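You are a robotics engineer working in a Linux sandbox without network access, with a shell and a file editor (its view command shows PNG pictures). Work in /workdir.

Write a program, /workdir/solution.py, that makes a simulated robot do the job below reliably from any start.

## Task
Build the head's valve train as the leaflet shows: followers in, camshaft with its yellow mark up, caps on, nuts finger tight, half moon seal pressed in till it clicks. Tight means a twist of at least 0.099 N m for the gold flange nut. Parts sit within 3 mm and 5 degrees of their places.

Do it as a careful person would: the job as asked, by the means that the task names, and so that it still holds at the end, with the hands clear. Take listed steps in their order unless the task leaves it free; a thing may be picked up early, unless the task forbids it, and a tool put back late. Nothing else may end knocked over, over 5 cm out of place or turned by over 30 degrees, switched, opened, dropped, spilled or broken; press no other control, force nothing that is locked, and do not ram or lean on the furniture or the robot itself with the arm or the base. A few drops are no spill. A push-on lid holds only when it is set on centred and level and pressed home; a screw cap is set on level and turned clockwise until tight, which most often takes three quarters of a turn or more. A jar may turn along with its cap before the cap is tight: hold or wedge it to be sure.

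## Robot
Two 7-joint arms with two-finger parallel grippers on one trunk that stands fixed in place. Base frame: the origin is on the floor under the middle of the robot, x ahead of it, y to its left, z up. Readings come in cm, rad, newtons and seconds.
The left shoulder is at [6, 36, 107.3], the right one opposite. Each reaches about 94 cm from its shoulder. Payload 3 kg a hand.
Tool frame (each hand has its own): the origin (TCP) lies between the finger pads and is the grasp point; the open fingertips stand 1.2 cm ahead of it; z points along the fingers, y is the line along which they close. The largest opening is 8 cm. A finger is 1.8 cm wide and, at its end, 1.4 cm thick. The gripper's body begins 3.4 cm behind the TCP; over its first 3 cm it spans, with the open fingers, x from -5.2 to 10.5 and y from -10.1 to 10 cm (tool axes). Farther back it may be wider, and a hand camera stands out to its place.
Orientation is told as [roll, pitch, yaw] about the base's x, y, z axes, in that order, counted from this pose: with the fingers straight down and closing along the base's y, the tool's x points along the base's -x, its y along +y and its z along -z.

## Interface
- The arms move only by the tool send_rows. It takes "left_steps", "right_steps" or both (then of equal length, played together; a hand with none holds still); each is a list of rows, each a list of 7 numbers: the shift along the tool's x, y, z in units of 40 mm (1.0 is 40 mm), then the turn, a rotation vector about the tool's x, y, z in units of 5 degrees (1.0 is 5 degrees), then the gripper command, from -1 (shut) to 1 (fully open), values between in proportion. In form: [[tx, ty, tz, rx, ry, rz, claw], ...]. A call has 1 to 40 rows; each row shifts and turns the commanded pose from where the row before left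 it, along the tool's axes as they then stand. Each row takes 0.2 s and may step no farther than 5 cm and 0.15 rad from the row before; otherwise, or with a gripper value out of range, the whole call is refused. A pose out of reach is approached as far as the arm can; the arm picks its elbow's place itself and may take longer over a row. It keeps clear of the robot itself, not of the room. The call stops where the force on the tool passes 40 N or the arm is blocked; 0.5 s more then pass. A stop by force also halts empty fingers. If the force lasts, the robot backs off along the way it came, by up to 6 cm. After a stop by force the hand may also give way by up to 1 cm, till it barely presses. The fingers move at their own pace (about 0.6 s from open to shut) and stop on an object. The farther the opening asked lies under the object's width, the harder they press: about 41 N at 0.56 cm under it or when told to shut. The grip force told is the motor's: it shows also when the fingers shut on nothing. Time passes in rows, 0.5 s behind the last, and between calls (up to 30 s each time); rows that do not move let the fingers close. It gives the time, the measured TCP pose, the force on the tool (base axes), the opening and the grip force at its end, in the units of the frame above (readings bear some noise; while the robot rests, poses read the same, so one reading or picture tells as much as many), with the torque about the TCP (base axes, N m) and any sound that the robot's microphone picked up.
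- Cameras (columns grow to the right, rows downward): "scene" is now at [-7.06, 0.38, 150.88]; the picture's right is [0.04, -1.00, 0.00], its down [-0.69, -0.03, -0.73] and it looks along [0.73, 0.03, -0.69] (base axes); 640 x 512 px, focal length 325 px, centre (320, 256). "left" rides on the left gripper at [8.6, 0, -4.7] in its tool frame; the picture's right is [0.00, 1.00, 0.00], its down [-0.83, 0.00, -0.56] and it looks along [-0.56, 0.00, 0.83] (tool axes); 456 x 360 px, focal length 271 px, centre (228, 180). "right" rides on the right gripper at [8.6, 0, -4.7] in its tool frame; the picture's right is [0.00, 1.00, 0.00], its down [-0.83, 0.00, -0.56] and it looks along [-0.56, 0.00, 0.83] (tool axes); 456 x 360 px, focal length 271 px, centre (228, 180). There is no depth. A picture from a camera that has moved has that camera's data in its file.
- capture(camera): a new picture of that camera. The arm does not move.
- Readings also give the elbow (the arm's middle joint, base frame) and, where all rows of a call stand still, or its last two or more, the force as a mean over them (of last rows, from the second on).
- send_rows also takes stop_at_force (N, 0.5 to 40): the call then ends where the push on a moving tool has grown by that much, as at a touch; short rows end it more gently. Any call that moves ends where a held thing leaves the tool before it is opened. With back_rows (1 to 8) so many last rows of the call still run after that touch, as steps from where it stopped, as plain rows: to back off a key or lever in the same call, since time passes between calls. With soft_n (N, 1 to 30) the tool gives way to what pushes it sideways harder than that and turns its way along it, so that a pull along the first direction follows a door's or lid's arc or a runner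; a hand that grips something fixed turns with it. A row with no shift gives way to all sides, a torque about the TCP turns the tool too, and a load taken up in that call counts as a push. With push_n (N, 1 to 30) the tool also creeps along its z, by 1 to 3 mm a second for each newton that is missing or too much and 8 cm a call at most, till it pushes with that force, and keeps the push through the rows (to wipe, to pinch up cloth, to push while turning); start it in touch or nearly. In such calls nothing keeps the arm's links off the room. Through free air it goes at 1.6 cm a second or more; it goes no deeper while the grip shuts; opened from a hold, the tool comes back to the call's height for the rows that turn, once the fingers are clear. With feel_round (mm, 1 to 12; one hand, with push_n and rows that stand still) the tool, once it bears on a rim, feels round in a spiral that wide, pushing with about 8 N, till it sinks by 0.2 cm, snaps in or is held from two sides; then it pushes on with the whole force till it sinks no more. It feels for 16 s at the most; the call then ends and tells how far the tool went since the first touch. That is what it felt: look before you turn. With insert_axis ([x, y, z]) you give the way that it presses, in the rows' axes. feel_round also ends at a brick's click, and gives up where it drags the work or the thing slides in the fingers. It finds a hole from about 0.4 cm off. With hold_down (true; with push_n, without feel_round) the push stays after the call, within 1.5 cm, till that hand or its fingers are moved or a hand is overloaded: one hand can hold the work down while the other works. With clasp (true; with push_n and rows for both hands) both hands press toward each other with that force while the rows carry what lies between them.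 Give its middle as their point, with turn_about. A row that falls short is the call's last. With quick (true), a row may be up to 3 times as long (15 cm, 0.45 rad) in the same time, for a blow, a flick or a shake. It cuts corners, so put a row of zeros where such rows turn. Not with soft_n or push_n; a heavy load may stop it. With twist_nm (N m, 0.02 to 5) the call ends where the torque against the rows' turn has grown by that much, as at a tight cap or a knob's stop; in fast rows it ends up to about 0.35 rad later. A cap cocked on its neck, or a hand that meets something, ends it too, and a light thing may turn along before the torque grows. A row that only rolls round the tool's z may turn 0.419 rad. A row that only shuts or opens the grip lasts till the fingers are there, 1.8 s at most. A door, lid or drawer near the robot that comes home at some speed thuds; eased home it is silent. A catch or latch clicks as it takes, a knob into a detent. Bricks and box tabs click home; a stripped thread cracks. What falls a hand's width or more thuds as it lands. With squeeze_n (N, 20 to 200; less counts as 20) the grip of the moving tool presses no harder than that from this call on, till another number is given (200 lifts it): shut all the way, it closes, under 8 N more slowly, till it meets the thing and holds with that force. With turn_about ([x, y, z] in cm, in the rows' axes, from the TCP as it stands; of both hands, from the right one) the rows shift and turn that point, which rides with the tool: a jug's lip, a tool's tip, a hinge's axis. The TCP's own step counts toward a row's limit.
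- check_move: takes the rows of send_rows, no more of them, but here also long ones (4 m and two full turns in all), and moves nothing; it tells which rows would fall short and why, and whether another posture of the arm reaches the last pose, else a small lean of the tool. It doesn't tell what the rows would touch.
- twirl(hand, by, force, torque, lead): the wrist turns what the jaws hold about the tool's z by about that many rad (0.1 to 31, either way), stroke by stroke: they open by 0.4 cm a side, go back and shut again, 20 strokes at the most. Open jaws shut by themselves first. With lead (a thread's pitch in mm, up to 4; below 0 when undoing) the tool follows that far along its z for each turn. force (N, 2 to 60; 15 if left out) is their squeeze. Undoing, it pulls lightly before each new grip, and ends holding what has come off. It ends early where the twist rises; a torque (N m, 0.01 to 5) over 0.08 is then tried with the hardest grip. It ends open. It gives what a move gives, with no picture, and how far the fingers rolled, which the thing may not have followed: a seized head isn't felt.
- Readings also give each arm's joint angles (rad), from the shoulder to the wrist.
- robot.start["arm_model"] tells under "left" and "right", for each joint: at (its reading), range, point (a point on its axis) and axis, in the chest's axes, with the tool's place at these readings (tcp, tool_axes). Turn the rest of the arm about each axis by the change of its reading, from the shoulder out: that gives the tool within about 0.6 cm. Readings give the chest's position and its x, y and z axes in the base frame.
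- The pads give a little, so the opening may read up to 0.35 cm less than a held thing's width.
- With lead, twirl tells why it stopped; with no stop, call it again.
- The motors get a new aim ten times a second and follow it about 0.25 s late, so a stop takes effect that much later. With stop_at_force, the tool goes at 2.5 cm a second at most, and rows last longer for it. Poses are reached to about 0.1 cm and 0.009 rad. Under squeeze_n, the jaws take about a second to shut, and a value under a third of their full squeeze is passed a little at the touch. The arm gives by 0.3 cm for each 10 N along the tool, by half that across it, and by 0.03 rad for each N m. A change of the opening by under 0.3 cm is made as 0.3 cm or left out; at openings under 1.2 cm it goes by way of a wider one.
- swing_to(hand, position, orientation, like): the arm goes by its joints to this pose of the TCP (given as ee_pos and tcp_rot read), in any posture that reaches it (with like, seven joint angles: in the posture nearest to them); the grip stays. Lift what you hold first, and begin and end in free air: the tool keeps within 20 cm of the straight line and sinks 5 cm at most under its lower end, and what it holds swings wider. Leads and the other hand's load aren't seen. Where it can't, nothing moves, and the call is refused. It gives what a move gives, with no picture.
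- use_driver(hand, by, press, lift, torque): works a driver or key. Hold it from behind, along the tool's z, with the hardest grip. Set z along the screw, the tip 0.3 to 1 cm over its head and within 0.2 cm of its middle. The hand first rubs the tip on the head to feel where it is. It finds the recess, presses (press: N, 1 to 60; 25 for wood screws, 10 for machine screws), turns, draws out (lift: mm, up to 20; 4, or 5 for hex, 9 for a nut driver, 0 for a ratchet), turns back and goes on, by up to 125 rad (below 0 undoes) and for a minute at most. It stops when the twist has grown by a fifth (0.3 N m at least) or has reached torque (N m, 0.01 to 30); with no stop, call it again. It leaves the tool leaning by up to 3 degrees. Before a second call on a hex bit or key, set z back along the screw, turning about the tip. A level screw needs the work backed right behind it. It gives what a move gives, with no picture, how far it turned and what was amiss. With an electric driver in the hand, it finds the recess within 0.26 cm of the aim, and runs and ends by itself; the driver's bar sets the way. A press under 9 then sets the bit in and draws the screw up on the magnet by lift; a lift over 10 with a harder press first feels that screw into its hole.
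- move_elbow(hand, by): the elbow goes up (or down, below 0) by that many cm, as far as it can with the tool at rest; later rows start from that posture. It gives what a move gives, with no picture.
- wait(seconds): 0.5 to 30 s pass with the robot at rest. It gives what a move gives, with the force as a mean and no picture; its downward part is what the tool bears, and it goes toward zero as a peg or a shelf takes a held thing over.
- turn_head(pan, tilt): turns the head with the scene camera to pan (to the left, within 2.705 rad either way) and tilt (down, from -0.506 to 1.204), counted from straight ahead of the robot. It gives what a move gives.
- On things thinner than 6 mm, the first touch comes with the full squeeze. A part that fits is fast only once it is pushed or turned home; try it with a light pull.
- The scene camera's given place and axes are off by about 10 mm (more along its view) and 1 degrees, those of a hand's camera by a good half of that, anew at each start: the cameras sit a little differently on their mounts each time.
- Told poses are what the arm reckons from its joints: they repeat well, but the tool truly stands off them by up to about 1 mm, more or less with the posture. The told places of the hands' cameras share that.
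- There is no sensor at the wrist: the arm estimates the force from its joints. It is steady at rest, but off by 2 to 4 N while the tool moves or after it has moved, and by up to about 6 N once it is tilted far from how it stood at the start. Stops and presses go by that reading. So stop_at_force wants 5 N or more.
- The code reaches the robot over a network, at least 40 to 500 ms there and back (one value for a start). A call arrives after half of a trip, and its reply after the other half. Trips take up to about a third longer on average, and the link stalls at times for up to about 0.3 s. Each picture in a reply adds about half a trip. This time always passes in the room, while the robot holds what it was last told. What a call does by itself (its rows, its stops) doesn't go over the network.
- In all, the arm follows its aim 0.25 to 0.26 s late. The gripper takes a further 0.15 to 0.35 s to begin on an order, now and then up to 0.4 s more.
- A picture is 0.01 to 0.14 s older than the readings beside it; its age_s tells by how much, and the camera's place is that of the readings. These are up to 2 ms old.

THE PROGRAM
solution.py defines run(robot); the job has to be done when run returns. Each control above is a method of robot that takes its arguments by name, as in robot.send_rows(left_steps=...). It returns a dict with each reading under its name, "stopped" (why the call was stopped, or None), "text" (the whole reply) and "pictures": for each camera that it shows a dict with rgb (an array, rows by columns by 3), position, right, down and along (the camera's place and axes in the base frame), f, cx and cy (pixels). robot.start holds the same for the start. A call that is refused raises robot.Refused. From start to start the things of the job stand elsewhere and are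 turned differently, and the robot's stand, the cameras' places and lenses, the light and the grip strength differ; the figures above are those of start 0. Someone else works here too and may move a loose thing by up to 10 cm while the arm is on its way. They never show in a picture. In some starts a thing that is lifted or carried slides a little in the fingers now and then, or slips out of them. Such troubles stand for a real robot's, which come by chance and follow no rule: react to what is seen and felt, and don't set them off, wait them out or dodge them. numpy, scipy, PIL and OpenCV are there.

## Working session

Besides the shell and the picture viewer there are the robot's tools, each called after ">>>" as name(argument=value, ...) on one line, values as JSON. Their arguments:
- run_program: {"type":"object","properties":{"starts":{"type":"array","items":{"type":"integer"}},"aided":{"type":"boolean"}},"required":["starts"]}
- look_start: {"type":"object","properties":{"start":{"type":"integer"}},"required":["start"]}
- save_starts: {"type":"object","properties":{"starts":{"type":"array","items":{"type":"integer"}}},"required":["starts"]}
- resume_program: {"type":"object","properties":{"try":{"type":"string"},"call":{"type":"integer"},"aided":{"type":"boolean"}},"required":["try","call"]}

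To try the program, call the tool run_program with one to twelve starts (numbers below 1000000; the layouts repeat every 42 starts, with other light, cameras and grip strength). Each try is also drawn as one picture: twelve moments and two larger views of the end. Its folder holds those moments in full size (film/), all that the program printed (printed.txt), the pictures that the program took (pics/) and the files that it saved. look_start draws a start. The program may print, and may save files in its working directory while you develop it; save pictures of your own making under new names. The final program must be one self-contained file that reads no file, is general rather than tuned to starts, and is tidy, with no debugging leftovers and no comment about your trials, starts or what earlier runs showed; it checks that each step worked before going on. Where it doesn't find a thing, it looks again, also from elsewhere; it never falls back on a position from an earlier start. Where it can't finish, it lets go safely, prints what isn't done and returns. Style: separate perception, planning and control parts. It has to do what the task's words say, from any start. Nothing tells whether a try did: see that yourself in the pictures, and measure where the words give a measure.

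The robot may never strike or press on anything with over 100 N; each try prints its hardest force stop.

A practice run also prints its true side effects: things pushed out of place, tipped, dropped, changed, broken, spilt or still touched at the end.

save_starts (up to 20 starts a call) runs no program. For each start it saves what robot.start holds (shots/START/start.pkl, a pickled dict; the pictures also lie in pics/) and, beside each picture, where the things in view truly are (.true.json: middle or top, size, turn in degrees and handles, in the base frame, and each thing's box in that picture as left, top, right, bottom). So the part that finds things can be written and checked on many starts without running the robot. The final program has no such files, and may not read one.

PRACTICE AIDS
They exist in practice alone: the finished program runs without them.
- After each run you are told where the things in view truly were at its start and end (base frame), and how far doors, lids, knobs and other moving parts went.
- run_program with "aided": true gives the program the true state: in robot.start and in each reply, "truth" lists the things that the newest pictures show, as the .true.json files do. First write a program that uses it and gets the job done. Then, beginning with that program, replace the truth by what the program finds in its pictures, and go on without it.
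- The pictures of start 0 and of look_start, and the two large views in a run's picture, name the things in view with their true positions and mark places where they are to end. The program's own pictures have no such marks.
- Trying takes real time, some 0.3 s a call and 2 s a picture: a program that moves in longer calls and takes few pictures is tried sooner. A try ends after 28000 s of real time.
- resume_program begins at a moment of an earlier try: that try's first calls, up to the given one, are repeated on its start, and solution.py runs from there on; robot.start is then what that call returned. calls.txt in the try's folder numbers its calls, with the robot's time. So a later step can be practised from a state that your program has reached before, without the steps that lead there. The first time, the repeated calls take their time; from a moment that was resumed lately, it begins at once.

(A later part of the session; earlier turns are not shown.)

```bash
cd /workdir; cat dev/src/a_geometry.py dev/src/b_things.py
```

```text
"""Builds the valve train of a cylinder head with two arms.

The order is the leaflet's: followers, camshaft, caps, nuts, half moon seal.
Lengths are in cm, angles in degrees and forces in N; a pose is a 4 x 4 matrix.

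The file has five parts: geometry, perception, planning, control and the job.
"""
import itertools
from contextlib import suppress
from dataclasses import dataclass, replace

import cv2
import numpy as np
from scipy.ndimage import gaussian_filter1d, map_coordinates
from scipy.optimize import least_squares
from scipy.spatial.transform import Rotation


class Trouble(Exception):
    """A step did not work out; the caller may try it again."""


# ============================================================================
# Geometry: poses, and the shapes of the head, the parts and the hand
# ============================================================================

def shift(x=0.0, y=0.0, z=0.0):
    pose = np.eye(4)
    pose[:3, 3] = x, y, z
    return pose


def spin(x=0.0, y=0.0, z=0.0):
    """The pose turned by a rotation vector."""
    pose = np.eye(4)
    pose[:3, :3] = Rotation.from_rotvec([x, y, z], degrees=True).as_matrix()
    return pose


def inverse(pose):
    return np.linalg.inv(pose)


def apply(pose, points):
    return np.asarray(points, float) @ pose[:3, :3].T + pose[:3, 3]


def wrap(angle):
    return (angle + 180) % 360 - 180


def yaw_of(pose):
    return np.degrees(np.arctan2(pose[1, 0], pose[0, 0]))


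def angle_between(a, b):
    return np.degrees(np.arccos(np.clip(a @ b / np.linalg.norm(a) / np.linalg.norm(b), -1, 1)))


def sin(angle):
    return np.sin(np.radians(angle))


def cos(angle):
    return np.cos(np.radians(angle))


FINGERS_DOWN = spin(y=180)


def tool_pose(position, yaw=0.0, pitch=0.0, roll=0.0):
    """A positive pitch leans the wrist away from the camera's side."""
    return shift(*position) @ spin(z=yaw) @ spin(y=pitch) @ spin(x=roll) @ FINGERS_DOWN


def arc(radius, start=0, end=360, count=24):
    angles = np.linspace(start, end, count, endpoint=end - start < 360)
    return radius * np.c_[cos(angles), sin(angles)]


class Prism:
    """An anticlockwise outline drawn out from low to high along the last of its axes."""

    GRAIN = 0.04

    def __init__(self, outline, low, high, axes="xyz"):
        self.outline, self.low, self.high = np.array(outline, float), low, high
        self.axes = np.eye(3)[["xyz".index(axis) for axis in axes]]
        self.corner = self.outline.min(0) - 2 * self.GRAIN
        cells = np.round((self.outline - self.corner) / self.GRAIN).astype(np.int32)
        mask = cv2.fillPoly(np.zeros(cells.max(0)[::-1] + 3, np.uint8), [cells], 1)
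        self.mask = cv2.erode(mask, np.ones((3, 3), np.uint8)).T > 0

    @property
    def corners(self):
        return np.array([[*corner, level] for corner in self.outline for level in (self.low, self.high)]) @ self.axes

    def contains(self, points):
        local = points @ self.axes.T
        cells = np.round((local[..., :2] - self.corner) / self.GRAIN).astype(int)
        cells = np.clip(cells, 0, np.array(self.mask.shape) - 1)
        between = (local[..., 2] > self.low + self.GRAIN) & (local[..., 2] < self.high - self.GRAIN)
        return between & self.mask[cells[..., 0], cells[..., 1]]

    def edges(self, spacing):
        """Rows of point, tangent, normal (only where the surface is round) and dark side."""
        rows, none = [], np.zeros(3)
        sides = np.roll(self.outline, -1, 0) - self.outline
        normals = sides[:, ::-1] * [1, -1] / np.linalg.norm(sides, axis=1)[:, None]
        for corner, side, normal, before in zip(self.outline, sides, normals, np.roll(normals, 1, 0)):
            for share, level in itertools.product(shares(np.linalg.norm(side), spacing), (self.low, self.high)):
                rows.append([[*corner + share * side, level], [-normal[1], normal[0], 0], none, none])
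            rounded = [*(normal + before) / 2, 0] if angle_between(normal, before) < 25 else none
            for share in shares(self.high - self.low, spacing):
                rows.append([[*corner, self.low + share * (self.high - self.low)], [0, 0, 1], rounded, none])
        return np.array(rows, float) @ self.axes


def shares(length, spacing):
    count = max(1, round(length / spacing))
    return (np.arange(count) + 0.5) / count


def dark_disc(centre, radius, count=24):
    """Edge rows of a hole or a dark face that looks along z."""
    outward = np.c_[arc(1, count=count), np.zeros(count)]
    return np.stack([centre + radius * outward, np.cross([0, 0, 1], outward), 0 * outward, -outward], 1)


class Shape:
    """A part as the cameras see it: the edges of some prisms, and its dark discs."""

    def __init__(self, prisms, discs=(), spacing=0.25):
        self.prisms = prisms
        self.rows = np.concatenate([prism.edges(spacing) for prism in prisms] + list(discs))
        self.centre = (self.points.min(0) + self.points.max(0)) / 2
        self.radius = np.linalg.norm(self.points - self.centre, axis=1).max()

    @property
    def points(self):
        return self.rows[:, 0]

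    @property
    def height(self):
        return max(prism.corners[:, 2].max() for prism in self.prisms)

    def seen_from(self, eye):
        """The edge rows that show from a point of the part's own frame."""
        sight = eye - self.points
        sight /= np.linalg.norm(sight, axis=1)[:, None]
        shows = np.abs(np.sum(self.rows[:, 2] * sight, 1)) < sin(7.5)
        shows &= np.abs(np.sum(self.rows[:, 1] * sight, 1)) < cos(20)
        rays = self.points[shows, None] + np.geomspace(0.1, 6, 24)[:, None] * sight[shows, None]
        hidden = np.any([prism.contains(rays).any(1) for prism in self.prisms], 0)
        return self.rows[shows][~hidden]


# The head's frame lies on the camshaft's axis at the middle bearing, with z up,
# y toward the seal's end and x across, away from the robot.
BORES = (-12.3, -6.9, -2.7, 2.7, 6.9, 12.3)
BEARINGS = (0.0, 9.6, -9.6)
STUD_X, STUD_TOP = 2.4, 3.1
NOTCH_Y = 15.2
BENCH_Z, FLOOR_Z = -12.05, -2.55
BOLT_HOLES = np.array([[x, y, -2.25] for x in (-4.2, 4.2) for y in (-13.7, -4.8, 4.8, 13.7)])
BOLT_HOLE_RADIUS = 0.46

# Obstacles are blocks of (middle x, middle y, half x, half y, top) in their owner's frame.
HEAD_BLOCKS = (
    [(0, 0, 6.2, 15.4, FLOOR_Z), (0, 0, 7.4, 14, FLOOR_Z)]
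    + [(x, y, 1.05, 1.05, z) for x, y, z in BOLT_HOLES]
    + [(side * 5.85, 0, 0.35, 15.4, 0) for side in (-1, 1)]
    + [(0, side * NOTCH_Y, 6.2, 0.3, 0) for side in (-1, 1)]
    + [(0, side * 11.3, 9.3, 2.0, BENCH_Z + 2.5) for side in (-1, 1)]
    + [(0, y, 3.35, 0.8, 0) for y in BEARINGS]
    + [(x, y, 0.4, 0.4, STUD_TOP) for x in (-STUD_X, STUD_X) for y in BEARINGS])
LEAFLET_BLOCKS = [(22.7 + step, 0, 10, 22.8, 1.6 * step - 2.9) for step in range(18)]
RACK_POSE, RACK_BLOCKS = shift(-4.4, 36.8) @ spin(z=8), [(37, 16.5, 38, 17.5, 16.5)]
IGNITION_BLOCKS = [(0, -73, 25, 20, 5), (35, -65, 20, 20, 18)]
FIXED_BLOCKS = HEAD_BLOCKS + LEAFLET_BLOCKS + IGNITION_BLOCKS
REST_PLATE = -3.3
REST_BLOCKS = [(0, 0, 3.6, 13.5, REST_PLATE), (0, 9.6, 2.6, 1, 0), (0, -9.6, 2.6, 1, 0)]

SPROCKET_Y, MARK_RADIUS = -16.45, 3.1


@dataclass(eq=False)
class Kind:
    """A sort of part. Its frame has the axes of the head's when it is built in.

    It looks the same after a turn by symmetry about its z. Fallen, it lies with one of the tilts about its x.
    """

    name: str
    shape: Shape
    symmetry: int
    tilts: tuple = (0, 90, 180)


def follower_shape():
    return Shape([Prism(arc(1.48), 0, 2.55)], [dark_disc([0, 0, 2.6], 1.215, 48)])


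def camshaft_shape():
    stretches = [(1.1, SPROCKET_Y, 14.0), (3.1, SPROCKET_Y - 0.35, SPROCKET_Y + 0.35)]
    stretches += [(1.2, y - 0.9, y + 0.9) for y in BEARINGS]
    stretches += [(1.6, y - 0.7, y + 0.7) for y in BORES]
    stretches += [(1.55, y - 0.15, y + 0.15) for y in (-8.45, -10.75)]
    return Shape([Prism(arc(radius), low, high, "zxy") for radius, low, high in stretches], spacing=0.4)


def cap_shape():
    back = [(3.35, 0), (3.35, 1.9), (1.7, 2), (0.8, 2.12), (-0.8, 2.12), (-1.7, 2), (-3.35, 1.9), (-3.35, 0)]
    body = Prism(np.vstack([back, arc(1.2, 180, 0, 12)]), -0.8, 0.8, "xzy")
    return Shape([body], [dark_disc([x, 0, z], 0.42) for x in (-STUD_X, STUD_X) for z in (0, 2)])


def nut_shape():
    prisms = [Prism(arc(0.75, count=6), 0.15, 1.05), Prism(arc(0.78), 0, 0.15)]
    return Shape(prisms, [dark_disc([0, 0, z], 0.38) for z in (0, 1.1)], spacing=0.12)


def seal_shape(cradled=False):
    layers = [(1.67, -0.66, -0.35), (1.4, -0.55, 0.55), (1.67, 0.35, 0.66)]
    prisms = [Prism(arc(radius, 180, 360, 13), low, high, "xzy") for radius, low, high in layers]
    if cradled:
        block = [(-2.42, -0.84), (-2.42, -1.75), (2.42, -1.75), (2.42, -0.84)]
        prisms.append(Prism(np.vstack([block, arc(1.67, 330, 210, 9)]), -0.7, 0.7, "xzy"))
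    shape = Shape(prisms, spacing=0.15)
    flush = np.all(np.abs(shape.points) < [1.38, 0.6, 0.01], 1) | (np.abs(np.abs(shape.points[:, 1]) - 0.55) < 1e-6)
    shape.rows = shape.rows[~flush]
    return shape


FOLLOWER = Kind("follower", follower_shape(), 10, (0, 25, 48, 70, 90, 110, 132, 155, 180))
CAMSHAFT = Kind("camshaft", camshaft_shape(), 360, (0,))
CAP = Kind("cap", cap_shape(), 180)
NUT = Kind("nut", nut_shape(), 60)
SEAL = Kind("seal", seal_shape(), 180)
CRADLED_SEAL = seal_shape(cradled=True)


@dataclass(eq=False)
class Part:
    """One part. It has a seat once it is in one, and is fitted when that has been checked."""

    kind: Kind
    pose: np.ndarray
    cradled: bool = False
    seat: np.ndarray = None
    fitted: bool = False

    @property
    def shape(self):
        return CRADLED_SEAL if self.cradled else self.kind.shape

    @property
    def centre(self):
        return apply(self.pose, self.shape.centre)

    @property
    def foot(self):
        return apply(self.pose, self.shape.points)[:, 2].min()

    @property
    def upright(self):
        return self.kind is CAMSHAFT or self.pose[2, 2] > cos(12)

    @property
    def in_head(self):
        return np.all(np.abs(self.centre[:2]) < [7, 16]) and self.centre[2] > FLOOR_Z - 2

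    def at(self, pose):
        return replace(self, pose=pose)

    def resting(self, x, y, level, yaw=0.0):
        """The part turned by a yaw and set on a level surface with its middle over x, y."""
        turned = self.at(spin(z=yaw) @ self.pose)
        return self.at(shift(x - turned.centre[0], y - turned.centre[1], level - turned.foot) @ turned.pose)


def box_points(x, y, z, spacing=0.9):
    """Points on the faces of a box that is given by its three spans."""
    ticks = [np.linspace(low, high, int(np.ceil(abs(high - low) / spacing)) + 1) for low, high in (x, y, z)]
    points = np.stack(np.meshgrid(*ticks), -1).reshape(-1, 3)
    return points[np.any((points == [x[0], y[0], z[0]]) | (points == [x[1], y[1], z[1]]), 1)]


# The hand in its tool frame: body, rear tab, camera and wrist.
CAMERA_MOUNT = shift(8.6, 0, -4.7) @ spin(y=-34.17) @ spin(z=90)
HAND_BODY = np.vstack([
    box_points((-1.95, 1.95), (-10.1, 10.1), (-7, -3.4), 1.0),
    box_points((-3.1, 3.1), (-10.1, 10.1), (-11, -7), 2.1),
    box_points((-5.2, -3.1), (-1.8, 1.8), (-7, -4.5)),
    box_points((2, 9.5), (-1.8, 1.8), (-6, -4.7)),
    box_points((9.5, 10.8), (-1.8, 1.8), (-8, -6)),
    box_points((-4.8, 4.8), (-9.5, 9.5), (-15, -11), 2.4),
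    box_points((-4.8, 4.8), (-4.8, 4.8), (-28, -15), 2.4)])
WRIST_BACK, WRIST_OFFSET = 20.7, 8.8

# The forearm's end round the wrist, with x away from the shoulder and y toward the other arm.
FOREARM_END = box_points((-14, 6), (-6, 14), (-6, 6), 3.4)


def finger_points(opening):
    finger = np.vstack([box_points((-0.9, 0.9), (0, 1.4), (-0.6, 1.2)),
                        box_points((-1.1, 1.1), (0, 2.0), (-1.8, -0.9)),
                        box_points((-1.1, 1.1), (0, 2.7), (-3.4, -2.2))]) + [0, opening / 2, 0]
    return np.vstack([finger, finger * [1, -1, 1]])
```

```bash
cd /workdir; cat dev/src/c_perception.py
```

```text
# ============================================================================
# Perception: the hand cameras, the head's place and the parts' poses
# ============================================================================

class View:
    """A hand camera's picture, with the poses of the tool and the camera and the fingers' gap."""

    def __init__(self, picture, tool, mount, gap):
        self.rgb = picture["rgb"].astype(np.float32)
        self.focal = picture["f"]
        self.middle = np.array([picture["cx"], picture["cy"]]) - 0.5
        self.tool, self.mount, self.gap = tool, mount, gap
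        self.edges = edge_field(self.rgb)

    @property
    def eye(self):
        return (self.tool @ self.mount)[:3, 3]

    def project(self, points, mount=None):
        local = apply(inverse(self.tool @ (self.mount if mount is None else mount)), points)
        return self.middle + self.focal * local[..., :2] / np.maximum(local[..., 2:], 1e-3)

    def shows(self, points, margin=2):
        """Which points are in the picture and not behind the fingers."""
        pixels = self.project(points)
        shown = np.all((pixels >= margin) & (pixels < np.array(self.rgb.shape[1::-1]) - margin), -1)
        eye = self.mount[:3, 3]
        sights = apply(inverse(self.tool), points) - eye
        for face in (1.0, -1.0):
            share = (face - eye[0]) / np.minimum(sights[..., 0], -1e-3)
            _, y, z = np.moveaxis(eye + share[..., None] * sights, -1, 0)
            shown &= (share > 1) | (z > 1.35) | (np.abs(y) < self.gap / 2 - 0.05)
        return shown

    def sights(self, pixels):
        """The directions in which pixels look."""
        local = np.concatenate([(pixels - self.middle) / self.focal, np.ones_like(pixels[..., :1])], -1)
        return local @ (self.tool @ self.mount)[:3, :3].T / np.linalg.norm(local, axis=-1, keepdims=True)

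    def colours(self, points):
        return sample(self.rgb, self.project(points))

    def plan(self, centre, radius, scale):
        """The level plane round a point as seen from above: colours, points, and which are in view."""
        steps = np.arange(-round(radius * scale), round(radius * scale) + 1) / scale
        points = centre + np.stack([*np.meshgrid(steps, steps), np.zeros((len(steps),) * 2)], -1)
        return self.colours(points), points, self.shows(points)


def sample(image, pixels):
    if image.ndim == 3:
        return np.stack([sample(image[..., channel], pixels) for channel in range(3)], -1)
    return map_coordinates(image, [pixels[..., 1], pixels[..., 0]], order=1, mode="nearest")


def edge_field(rgb):
    """Gradients as complex numbers that point to the brighter side: about 1 on a clear edge, 0 beside it."""
    smooth = cv2.GaussianBlur(rgb, (0, 0), 0.8)
    slopes = (cv2.Scharr(smooth, -1, 1, 0) + 1j * cv2.Scharr(smooth, -1, 0, 1)) / 32
    slope = np.take_along_axis(slopes, np.abs(slopes).argmax(2)[..., None], 2)[..., 0]
    strength = np.abs(slope).astype(np.float32)
    grain = 0.3 + 1.5 * np.percentile(strength[strength > 0], 30)
    return slope / (cv2.dilate(strength, np.ones((5, 5), np.uint8)) + grain)


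def visible_rows(part, view):
    return part.shape.seen_from(apply(inverse(part.pose), view.eye))


def edge_profiles(part, view, offsets):
    """The part's visible edge points, their normals in the picture, and the evidence along these."""
    rows = visible_rows(part, view)
    rows = rows[view.shows(apply(part.pose, rows[:, 0]))]
    points = apply(part.pose, rows[:, 0])
    pixels = view.project(points)
    along, darker = ((view.project(apply(part.pose, rows[:, 0] + 0.01 * rows[:, k])) - pixels) @ [1, 1j] for k in (1, 3))
    normals = 1j * along / np.abs(along)
    sides = -np.sign((darker * normals.conj()).real) * rows[:, 3].any(1)
    spots = (pixels @ [1, 1j])[:, None] + offsets * normals[:, None]
    slopes = sample(view.edges, np.stack([spots.real, spots.imag], -1)) * normals.conj()[:, None]
    evidence = np.maximum(slopes.real ** 2 - 3 * slopes.imag ** 2, 0) * (slopes.real * sides[:, None] >= 0)
    return points, np.c_[normals.real, normals.imag], evidence, 1.0 + np.abs(sides)


def agreement(part, view):
    """The share of the part's edges that the picture bears out; edges of every direction must show."""
    _, normals, evidence, weights = edge_profiles(part, view, np.array([-0.7, 0, 0.7]))
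    if len(weights) < 20 + len(visible_rows(part, view)) * (0.15 if part.kind is CAMSHAFT else 0.3):
        return 0.0
    directions = np.c_[cos(np.arange(0, 180, 22.5)), sin(np.arange(0, 180, 22.5))]
    groups = weights * (directions @ normals.T) ** 8
    return np.exp(np.mean(np.log(0.01 + groups @ evidence.max(1) / (groups.sum(1) + 1e-6))))


def moved(pose, pivot, motion):
    """The pose after a motion of (shift, rotation vector) about a point."""
    return shift(*pivot + motion[:3]) @ spin(*motion[3:]) @ shift(*-pivot) @ pose


def align(part, views, freedoms):
    """Fits a part to the pictures; each freedom is a motion as large as the doubt about it."""
    freedoms = np.array(freedoms, float)
    offsets = np.arange(-24, 24.1, 0.5)
    trials = np.random.default_rng(0).uniform(-1, 1, (2500, len(freedoms)))
    for width in (1, 0.5, 0.25, 0.1, 0.04):
        votes = np.zeros(len(trials))
        for view in views:
            points, normals, evidence, weights = edge_profiles(part, view, offsets)
            if len(points) == 0:
                continue
            steps = [view.project(apply(moved(np.eye(4), part.centre, 0.01 * motion), points)) for motion in freedoms]
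            gains = 100 * width * np.sum((np.array(steps) - view.project(points)) * normals, 2)
            blur = np.sqrt(np.mean(gains ** 2) * len(freedoms)) / len(trials) ** (1 / len(freedoms))
            evidence = gaussian_filter1d(evidence, 0.5 + 2 * blur, axis=1)
            cells = np.clip(np.round(2 * (trials @ gains - offsets[0])).astype(int), 0, len(offsets) - 1)
            votes += evidence[np.arange(len(points)), cells] @ weights
        best = trials[np.argsort(votes)[-1 if width > 0.2 else -8:]].mean(0)
        part = part.at(moved(part.pose, part.centre, width * best @ freedoms))
    return part
```

```bash
cd /workdir; cat dev/src/d_finding.py
```

```text
def peaks(scores, apart, floor, count):
    """Row and column of the highest local maxima."""
    highest = cv2.dilate(scores, np.ones((2 * apart + 1,) * 2, np.uint8))
    cells = np.argwhere((scores >= highest) & (scores > floor))
    return cells[np.argsort(-scores[tuple(cells.T)])[:count]]


def bolt_holes_near(view, centre, radius):
    """Points of a level plane that look like one of the head's bolt holes, the best first."""
    scale = 10
    colours, points, shown = view.plan(centre, radius, scale)
    distance = np.hypot(*np.mgrid[-8:9, -8:9]) / scale
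    template = np.clip((distance - BOLT_HOLE_RADIUS) * 6 + 0.5, 0, 1).astype(np.float32)
    scores = np.pad(cv2.matchTemplate(np.log(colours.mean(2) + 10), template, cv2.TM_CCOEFF_NORMED), 8) * shown
    return points[tuple(peaks(scores, 8, 0.65, 40).T)]


def find_head(view):
    """A first pose of the head from the pattern of its bolt holes, or None."""
    best, most = None, 6
    pattern = BOLT_HOLES[:, 0] + 1j * BOLT_HOLES[:, 1]
    for depth in (24, 27, 30, 33, 37):
        below = view.eye - [0, 0, depth]
        spots = (bolt_holes_near(view, below, 0.9 * depth) - below) @ [1, 1j, 0]
        for (a, b), row in itertools.product(itertools.permutations(spots, 2), range(4)):
            factor = (b - a) / (pattern[row + 4] - pattern[row])
            if not 0.85 < abs(factor) < 1.15 or factor.real < 0:
                continue
            gaps = np.abs((a + factor * (pattern - pattern[row]))[:, None] - spots)
            met = gaps.min(1) < 0.9
            if met.sum() > most:
                factor, middle = np.polyfit(pattern[met], spots[gaps.argmin(1)[met]], 1)
                place = view.eye + np.array([middle.real, middle.imag, -depth]) / abs(factor)
                best = shift(*place) @ spin(z=np.angle(factor, deg=True)) @ shift(z=-BOLT_HOLES[0, 2])
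                most = met.sum()
    return best


def bolt_hole_pixel(view, near, doubt):
    """The pixel of the middle of the bolt hole near a point, or None if no round hole shows there."""
    grey = view.rgb.mean(2)
    outward = np.c_[arc(1, count=32), np.zeros(32)]
    circle = np.c_[outward[:, :2], np.ones(32)]
    radii = np.linspace(0.2, 0.8, 25)
    for centre in bolt_holes_near(view, near, doubt + 1)[:3]:
        for _ in range(4):
            spokes = sample(grey, view.project(centre + radii[:, None] * outward[:, None]))
            rise = np.maximum(np.diff(np.sqrt(spokes + 5)), 0) ** 2
            rim = rise @ (radii[1:] + radii[:-1]) / 2 / (rise.sum(1) + 1e-6)
            fit = np.linalg.lstsq(circle, rim, rcond=None)[0]
            centre = centre + [fit[0], fit[1], 0]
        dark = spokes[:, -1].min() > 1.3 * spokes[:, 0].mean()
        if dark and np.std(rim - circle @ fit) < 0.045 and abs(fit[2] - BOLT_HOLE_RADIUS) < 0.09:
            return view.project(centre)
    return None


class Calibration:
    """Fits the head's pose and the camera's place on the hand to the bolt holes in several views."""

    PRIOR = np.array([5, 5, 5, 10, 0.7, 0.7, 0.7, 0.7, 0.7, 0.7])
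    WOBBLE = np.array([0.03, 0.03, 0.03, 0.06, 0.06, 0.06])

    def __init__(self):
        self.head, self.mount = np.eye(4), CAMERA_MOUNT
        self.middle, self.prior = np.zeros(10), self.PRIOR.copy()
        self.sightings = []
        self.misfit = np.inf

    def add(self, view):
        view.mount = self.mount
        doubt = 3.0 if len(self.sightings) < 3 else 1.0
        pixels = [bolt_hole_pixel(view, hole, doubt) for hole in apply(self.head, BOLT_HOLES)]
        seen = [k for k, pixel in enumerate(pixels) if pixel is not None]
        if len(seen) >= 3:
            self.sightings.append((view, BOLT_HOLES[seen], np.array([pixels[k] for k in seen])))
            self.solve()

    def fix_height(self, height):
        """Takes in the head's height as a touch has told it."""
        self.middle[2], self.prior[2] = height, 0.02
        self.solve()

    @staticmethod
    def poses(values):
        return shift(*values[:3]) @ spin(z=values[3]), CAMERA_MOUNT @ shift(*values[4:7]) @ spin(*values[7:10])

    def misses(self, values):
        head, mount = self.poses(values)
        return np.concatenate([
            (view.project(apply(head, holes), mount @ shift(*wobble[:3]) @ spin(*wobble[3:])) - pixels).ravel()
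            for (view, holes, pixels), wobble in zip(self.sightings, values[10:].reshape(-1, 6))])

    def solve(self):
        spread = np.r_[self.prior, np.tile(self.WOBBLE, len(self.sightings))]
        middle = np.r_[self.middle, np.zeros(6 * len(self.sightings))]
        fit = least_squares(lambda v: np.r_[self.misses(v) / 0.2, (v - middle) / spread], middle, loss="soft_l1")
        self.head, self.mount = self.poses(fit.x)
        self.misfit = np.median(np.abs(self.misses(fit.x)))


def loose_freedoms(sideways, height, turn):
    return np.eye(6)[[0, 1, 2, 5]] * np.array([sideways, sideways, height, turn])[:, None]


def sighted_freedoms(part, view, sideways, height):
    """The doubt about a resting part that was seen in one picture: most along the line of sight."""
    freedoms = loose_freedoms(sideways, height, 1.5 if part.kind is CAMSHAFT else 10)
    sight = view.eye - part.centre
    freedoms[2, :3] = sight * height / sight[2]
    return freedoms[:3] if part.kind is FOLLOWER and abs(part.pose[2, 2]) > 0.99 else freedoms


def leeway(part):
    """The angle through which a part is tried out: the longer it is, the less."""
    return min(16, 70 / part.shape.radius)


def tilt_freedoms(part):
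    return np.diag([0.25, 0.25, 0.35, leeway(part), leeway(part), leeway(part) / 3])


def held_freedoms(tool, sink, turn):
    """The doubt about a held part: it may sink between the pads and turn between them."""
    across, none = tool[:3, 1], np.zeros(3)
    return np.array([[0, 0, sink, 0, 0, 0], np.r_[0.15 * across, none], np.r_[none, turn * across]])


def wooden(colours):
    red, green, blue = np.moveaxis(colours + 4, -1, 0)
    return (red > 1.3 * blue) & (green > 0.6 * red) & (green < 0.92 * red) & (blue > 0.4 * green)


def golden(colours):
    red, green, blue = np.moveaxis(colours + 4, -1, 0)
    return (blue < 0.62 * green) & (green > 0.68 * red - 4) & (green < 1.05 * red)


def colour_fit(part, view):
    """From 0 to 1, how well the picture has the part's colours where the part would be."""
    def colours(points):
        return view.colours(apply(part.pose, points))

    if part.cradled:
        ends = wooden(colours([[x, 0, -0.84] for x in (-2.05, 2.05)]))
        others = wooden(colours([[0, 0, 0], [0, -1.8, -1.75], [0, 1.8, -1.75], [-3.5, 0, -1.75], [3.5, 0, -1.75]]))
        return ends.any() and not others.any()
    if part.kind is CAMSHAFT:
        return 0.7 if mark_angle(part.pose, view) is None else 1.0
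    inner = colours(part.shape.centre + 0.7 * (visible_rows(part, view)[:, 0] - part.shape.centre))
    if part.kind is FOLLOWER and part.upright:
        inner = colours(np.c_[arc(0.8), np.full(24, 2.6)])
    if part.kind is NUT:
        return golden(inner).mean() > 0.6
    usual = np.median(inner, 0)
    grey = usual.max() < 1.35 * usual.min() + 5
    return grey and (part.kind is not SEAL or usual.mean() < np.percentile(view.rgb, 85))


def likely_places(model, colours, scale):
    """Where in a picture from above the colours allow for such a part."""
    if model.kind is NUT:
        return cv2.blur(golden(colours).astype(np.float32), (scale, scale)) > 0.3
    if model.cradled:
        _, labels, stats, _ = cv2.connectedComponentsWithStats(wooden(colours).astype(np.uint8))
        small = (stats[:, 2:4].max(1) < 7 * scale) & (stats[:, 4] > 0.3 * scale ** 2)
        return cv2.distanceTransform((~small[labels]).astype(np.uint8), cv2.DIST_L2, 3) < 2.2 * scale
    return True


def likeness(part, views):
    """How well some pictures show a part as it is thought to lie, from 0 to 1."""
    return np.mean([agreement(part, view) * colour_fit(part, view) for view in views])


def match_maps(model, yaws, view, centre, radius, scale):
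    """For each yaw, how well a picture bears out a part that rests at each point round a centre."""
    part, size = model.resting(*centre), model.shape.radius
    level = np.percentile(apply(part.pose, visible_rows(part, view)[:, 0])[:, 2], 70)
    colours, _, shown = view.plan(np.r_[centre[:2], level], radius + size, scale)
    field = edge_field(colours) * shown
    half = int(size * scale * 1.3) + 3
    scores = np.zeros((len(yaws), *field.shape), np.float32)
    for score, yaw in zip(scores, yaws):
        part = model.resting(*centre, yaw)
        rows = visible_rows(part, view)
        spots, ahead, darker = (
            on_level(apply(part.pose, rows[:, 0] + 0.01 * step), view.eye, level) - (centre[0] + 1j * centre[1])
            for step in (0, rows[:, 1], rows[:, 3]))
        normals = 1j * (ahead - spots) / np.abs(ahead - spots)
        bright = -normals * np.sign(((darker - spots) * normals.conj()).real) * rows[:, 3].any(1)
        cells = np.clip(np.round(np.c_[spots.imag, spots.real] * scale).astype(int) + half, 0, 2 * half)
        weights = 1 / np.sum((normals[:, None] * normals.conj()).real ** 8, 1)
        score += correlate(field ** 2, cells, weights * normals ** 2, half) + correlate(field, cells, weights * bright, half)
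        score /= weights @ (1 + np.abs(bright))
    scores *= likely_places(model, colours, scale)
    return scores


def spot_parts(model, views, centre, radius, count, rises=(0,)):
    """Where, round a point of a level surface or at some rises over it, pictures show a part in the model's posture."""
    scale = 4 if model.kind is CAMSHAFT else 9
    span = model.kind.symmetry if abs(model.pose[2, 2]) > 0.99 else 360
    yaws = np.arange(0, span, min(15, np.degrees(2.2 / scale / model.shape.radius)))
    scores = 0
    for view in views:
        maps = match_maps(model, yaws, view, centre, radius, scale)
        sight = model.resting(*centre).centre - view.eye
        scores += np.array([np.roll(maps, np.round(rise * scale * sight[:2] / sight[2]).astype(int), (2, 1)) for rise in rises])
    steps = (np.arange(scores.shape[2]) - scores.shape[2] // 2) / scale
    best = scores.max((0, 1)) * (np.hypot(*np.meshgrid(steps, steps)) < radius) / len(views)
    found = []
    for row, column in peaks(best, scale, 0.05, count):
        rise, yaw = np.unravel_index(scores[:, :, row, column].argmax(), scores.shape[:2])
        found.append(model.resting(*centre + [steps[column], steps[row], rises[rise]], yaws[yaw]))
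    return found


def clearest(parts, views):
    return sorted(parts, key=lambda part: -likeness(part, views))


def sight_parts(kind, view, level, count):
    """The upright parts that one picture seems to show on a level surface, the clearest first."""
    sight = view.sights(view.middle - [0, view.focal * sin(8)])
    centre = view.eye + sight * (level - view.eye[2]) / sight[2]
    models = [Part(kind, np.eye(4), cradled) for cradled in {False, kind is SEAL}]
    found = [part for model in models for part in spot_parts(model, [view], centre, 18, count)]
    return clearest([align(part, [view], sighted_freedoms(part, view, 0.3, 0.7)) for part in found], [view])


def identify(kind, views, point):
    """The part, in whatever posture, that best explains some pictures of a place from all round; or None."""
    models = [Part(kind, spin(x=tilt)) for tilt in kind.tilts] + [Part(kind, np.eye(4), True)] * (kind is SEAL)
    found = [part for model in models for part in spot_parts(
        model, views, point - [0, 0, model.centre[2] - model.foot], 2.2, 1, np.arange(-2.4, 2.5, 0.15))]
    found = [align(part, views, loose_freedoms(0.2, 0.3, 0.2 * leeway(part))) for part in found]
    found += [align(part, views, tilt_freedoms(part)) for part in clearest(found, views)[:4]]
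    return clearest(found, views)[0] if found else None


def changes(before, after, known, size):
    """Pixels round which a picture differs from an earlier one from nearly the same pose, the plainest first.

    Where known parts are or were, a change counts for less. The size is that of the change sought, in pixels.
    """
    pixels = np.stack(np.meshgrid(*map(np.arange, after.rgb.shape[1::-1])), -1).astype(float)
    points = after.eye + 22 * after.sights(pixels)
    old, new = (np.log(cv2.GaussianBlur(rgb, (0, 0), 1.2) + 15) for rgb in (before.colours(points), after.rgb))
    new -= cv2.GaussianBlur(np.clip(new - old, -0.3, 0.3), (0, 0), 40)
    patch = np.ones((4, 4), np.uint8)
    excess = np.maximum(new - cv2.dilate(old, patch), cv2.erode(old, patch) - new).max(2)
    weights = (before.shows(points) & after.shows(points)).astype(np.float32)
    expected = np.zeros_like(weights)
    for part in known:
        for prism in part.shape.prisms:
            corners = np.clip(after.project(apply(part.pose, prism.corners)), -2000, 2000)
            cv2.fillConvexPoly(expected, cv2.convexHull(corners.astype(np.int32)), 1)
    weights *= 1 - 0.8 * cv2.dilate(expected, np.ones((9, 9), np.uint8))
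    scores = cv2.GaussianBlur(weights * np.clip(excess / 0.12 - 0.3, 0, 1), (0, 0), size / 2)
    return peaks(scores, round(size), 0.14, 3)[:, ::-1].astype(float)


def on_level(points, eye, level):
    """Where the lines from the eye through points meet a level plane, as x + iy."""
    return (eye + (points - eye) * ((level - eye[2]) / (points[:, 2:] - eye[2]))) @ [1, 1j, 0]


def correlate(field, cells, values, half):
    kernel = np.zeros((2 * half + 1,) * 2, complex)
    np.add.at(kernel, tuple(cells.T), values)
    return sum(cv2.filter2D(part(field).astype(np.float32), -1, part(kernel).astype(np.float32))
               for part in (np.real, np.imag))


def mark_angle(pose, view):
    """By how much a camshaft is rolled about its y away from this pose, or None if its mark does not show."""
    angles = np.arange(-180.0, 180.0, 0.5)
    ring = np.c_[MARK_RADIUS * sin(angles), np.full(len(angles), SPROCKET_Y), MARK_RADIUS * cos(angles)]
    facing = (ring * [1, 0, 1]) @ apply(inverse(pose), view.eye) > 0
    colours = view.colours(apply(pose, ring))
    yellow = golden(colours) & (colours[:, 1] > 50) & facing & view.shows(apply(pose, ring))
    spread = np.mean(np.exp(1j * np.radians(angles[yellow]))) if yellow.sum() > 8 else 0
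    return np.angle(spread, deg=True) if abs(spread) > 0.98 else None


def bare_spots(views, relief):
    """Rows of x, y, level and the room round it for the bare bench that the pictures show round the head."""
    scale = 4
    plans = [view.plan(np.array([0, 0, BENCH_Z]), 40, scale) for view in views]
    points = plans[0][1]
    by_head = (np.abs(points[..., 0]) < 20) & (np.abs(points[..., 1] - 7) < 22)
    bare = np.zeros(points.shape[:2], bool)
    for view, (colours, _, shown) in zip(views, plans):
        tones = np.log(cv2.GaussianBlur(colours, (0, 0), 1) + 8)
        slope = np.hypot(cv2.Sobel(tones, -1, 1, 0), cv2.Sobel(tones, -1, 0, 1)).max(2) / 8 * scale
        smooth = shown & (slope < 0.3) & (points[..., 0] < 12) & ~wooden(colours)
        smooth[smooth] = ~relief.hides(points[smooth], view.eye)
        if np.sum(smooth & by_head) > 30 * scale ** 2:
            change = tones - np.median(tones[smooth & by_head], 0)
            bare |= smooth & (np.ptp(change, axis=2) < 0.1) & (np.abs(change.mean(2) + 0.1) < 0.6)
    room = cv2.distanceTransform(bare.astype(np.uint8), cv2.DIST_L2, 5) / scale
    return np.c_[points[room > 1.5], room[room > 1.5]]
```

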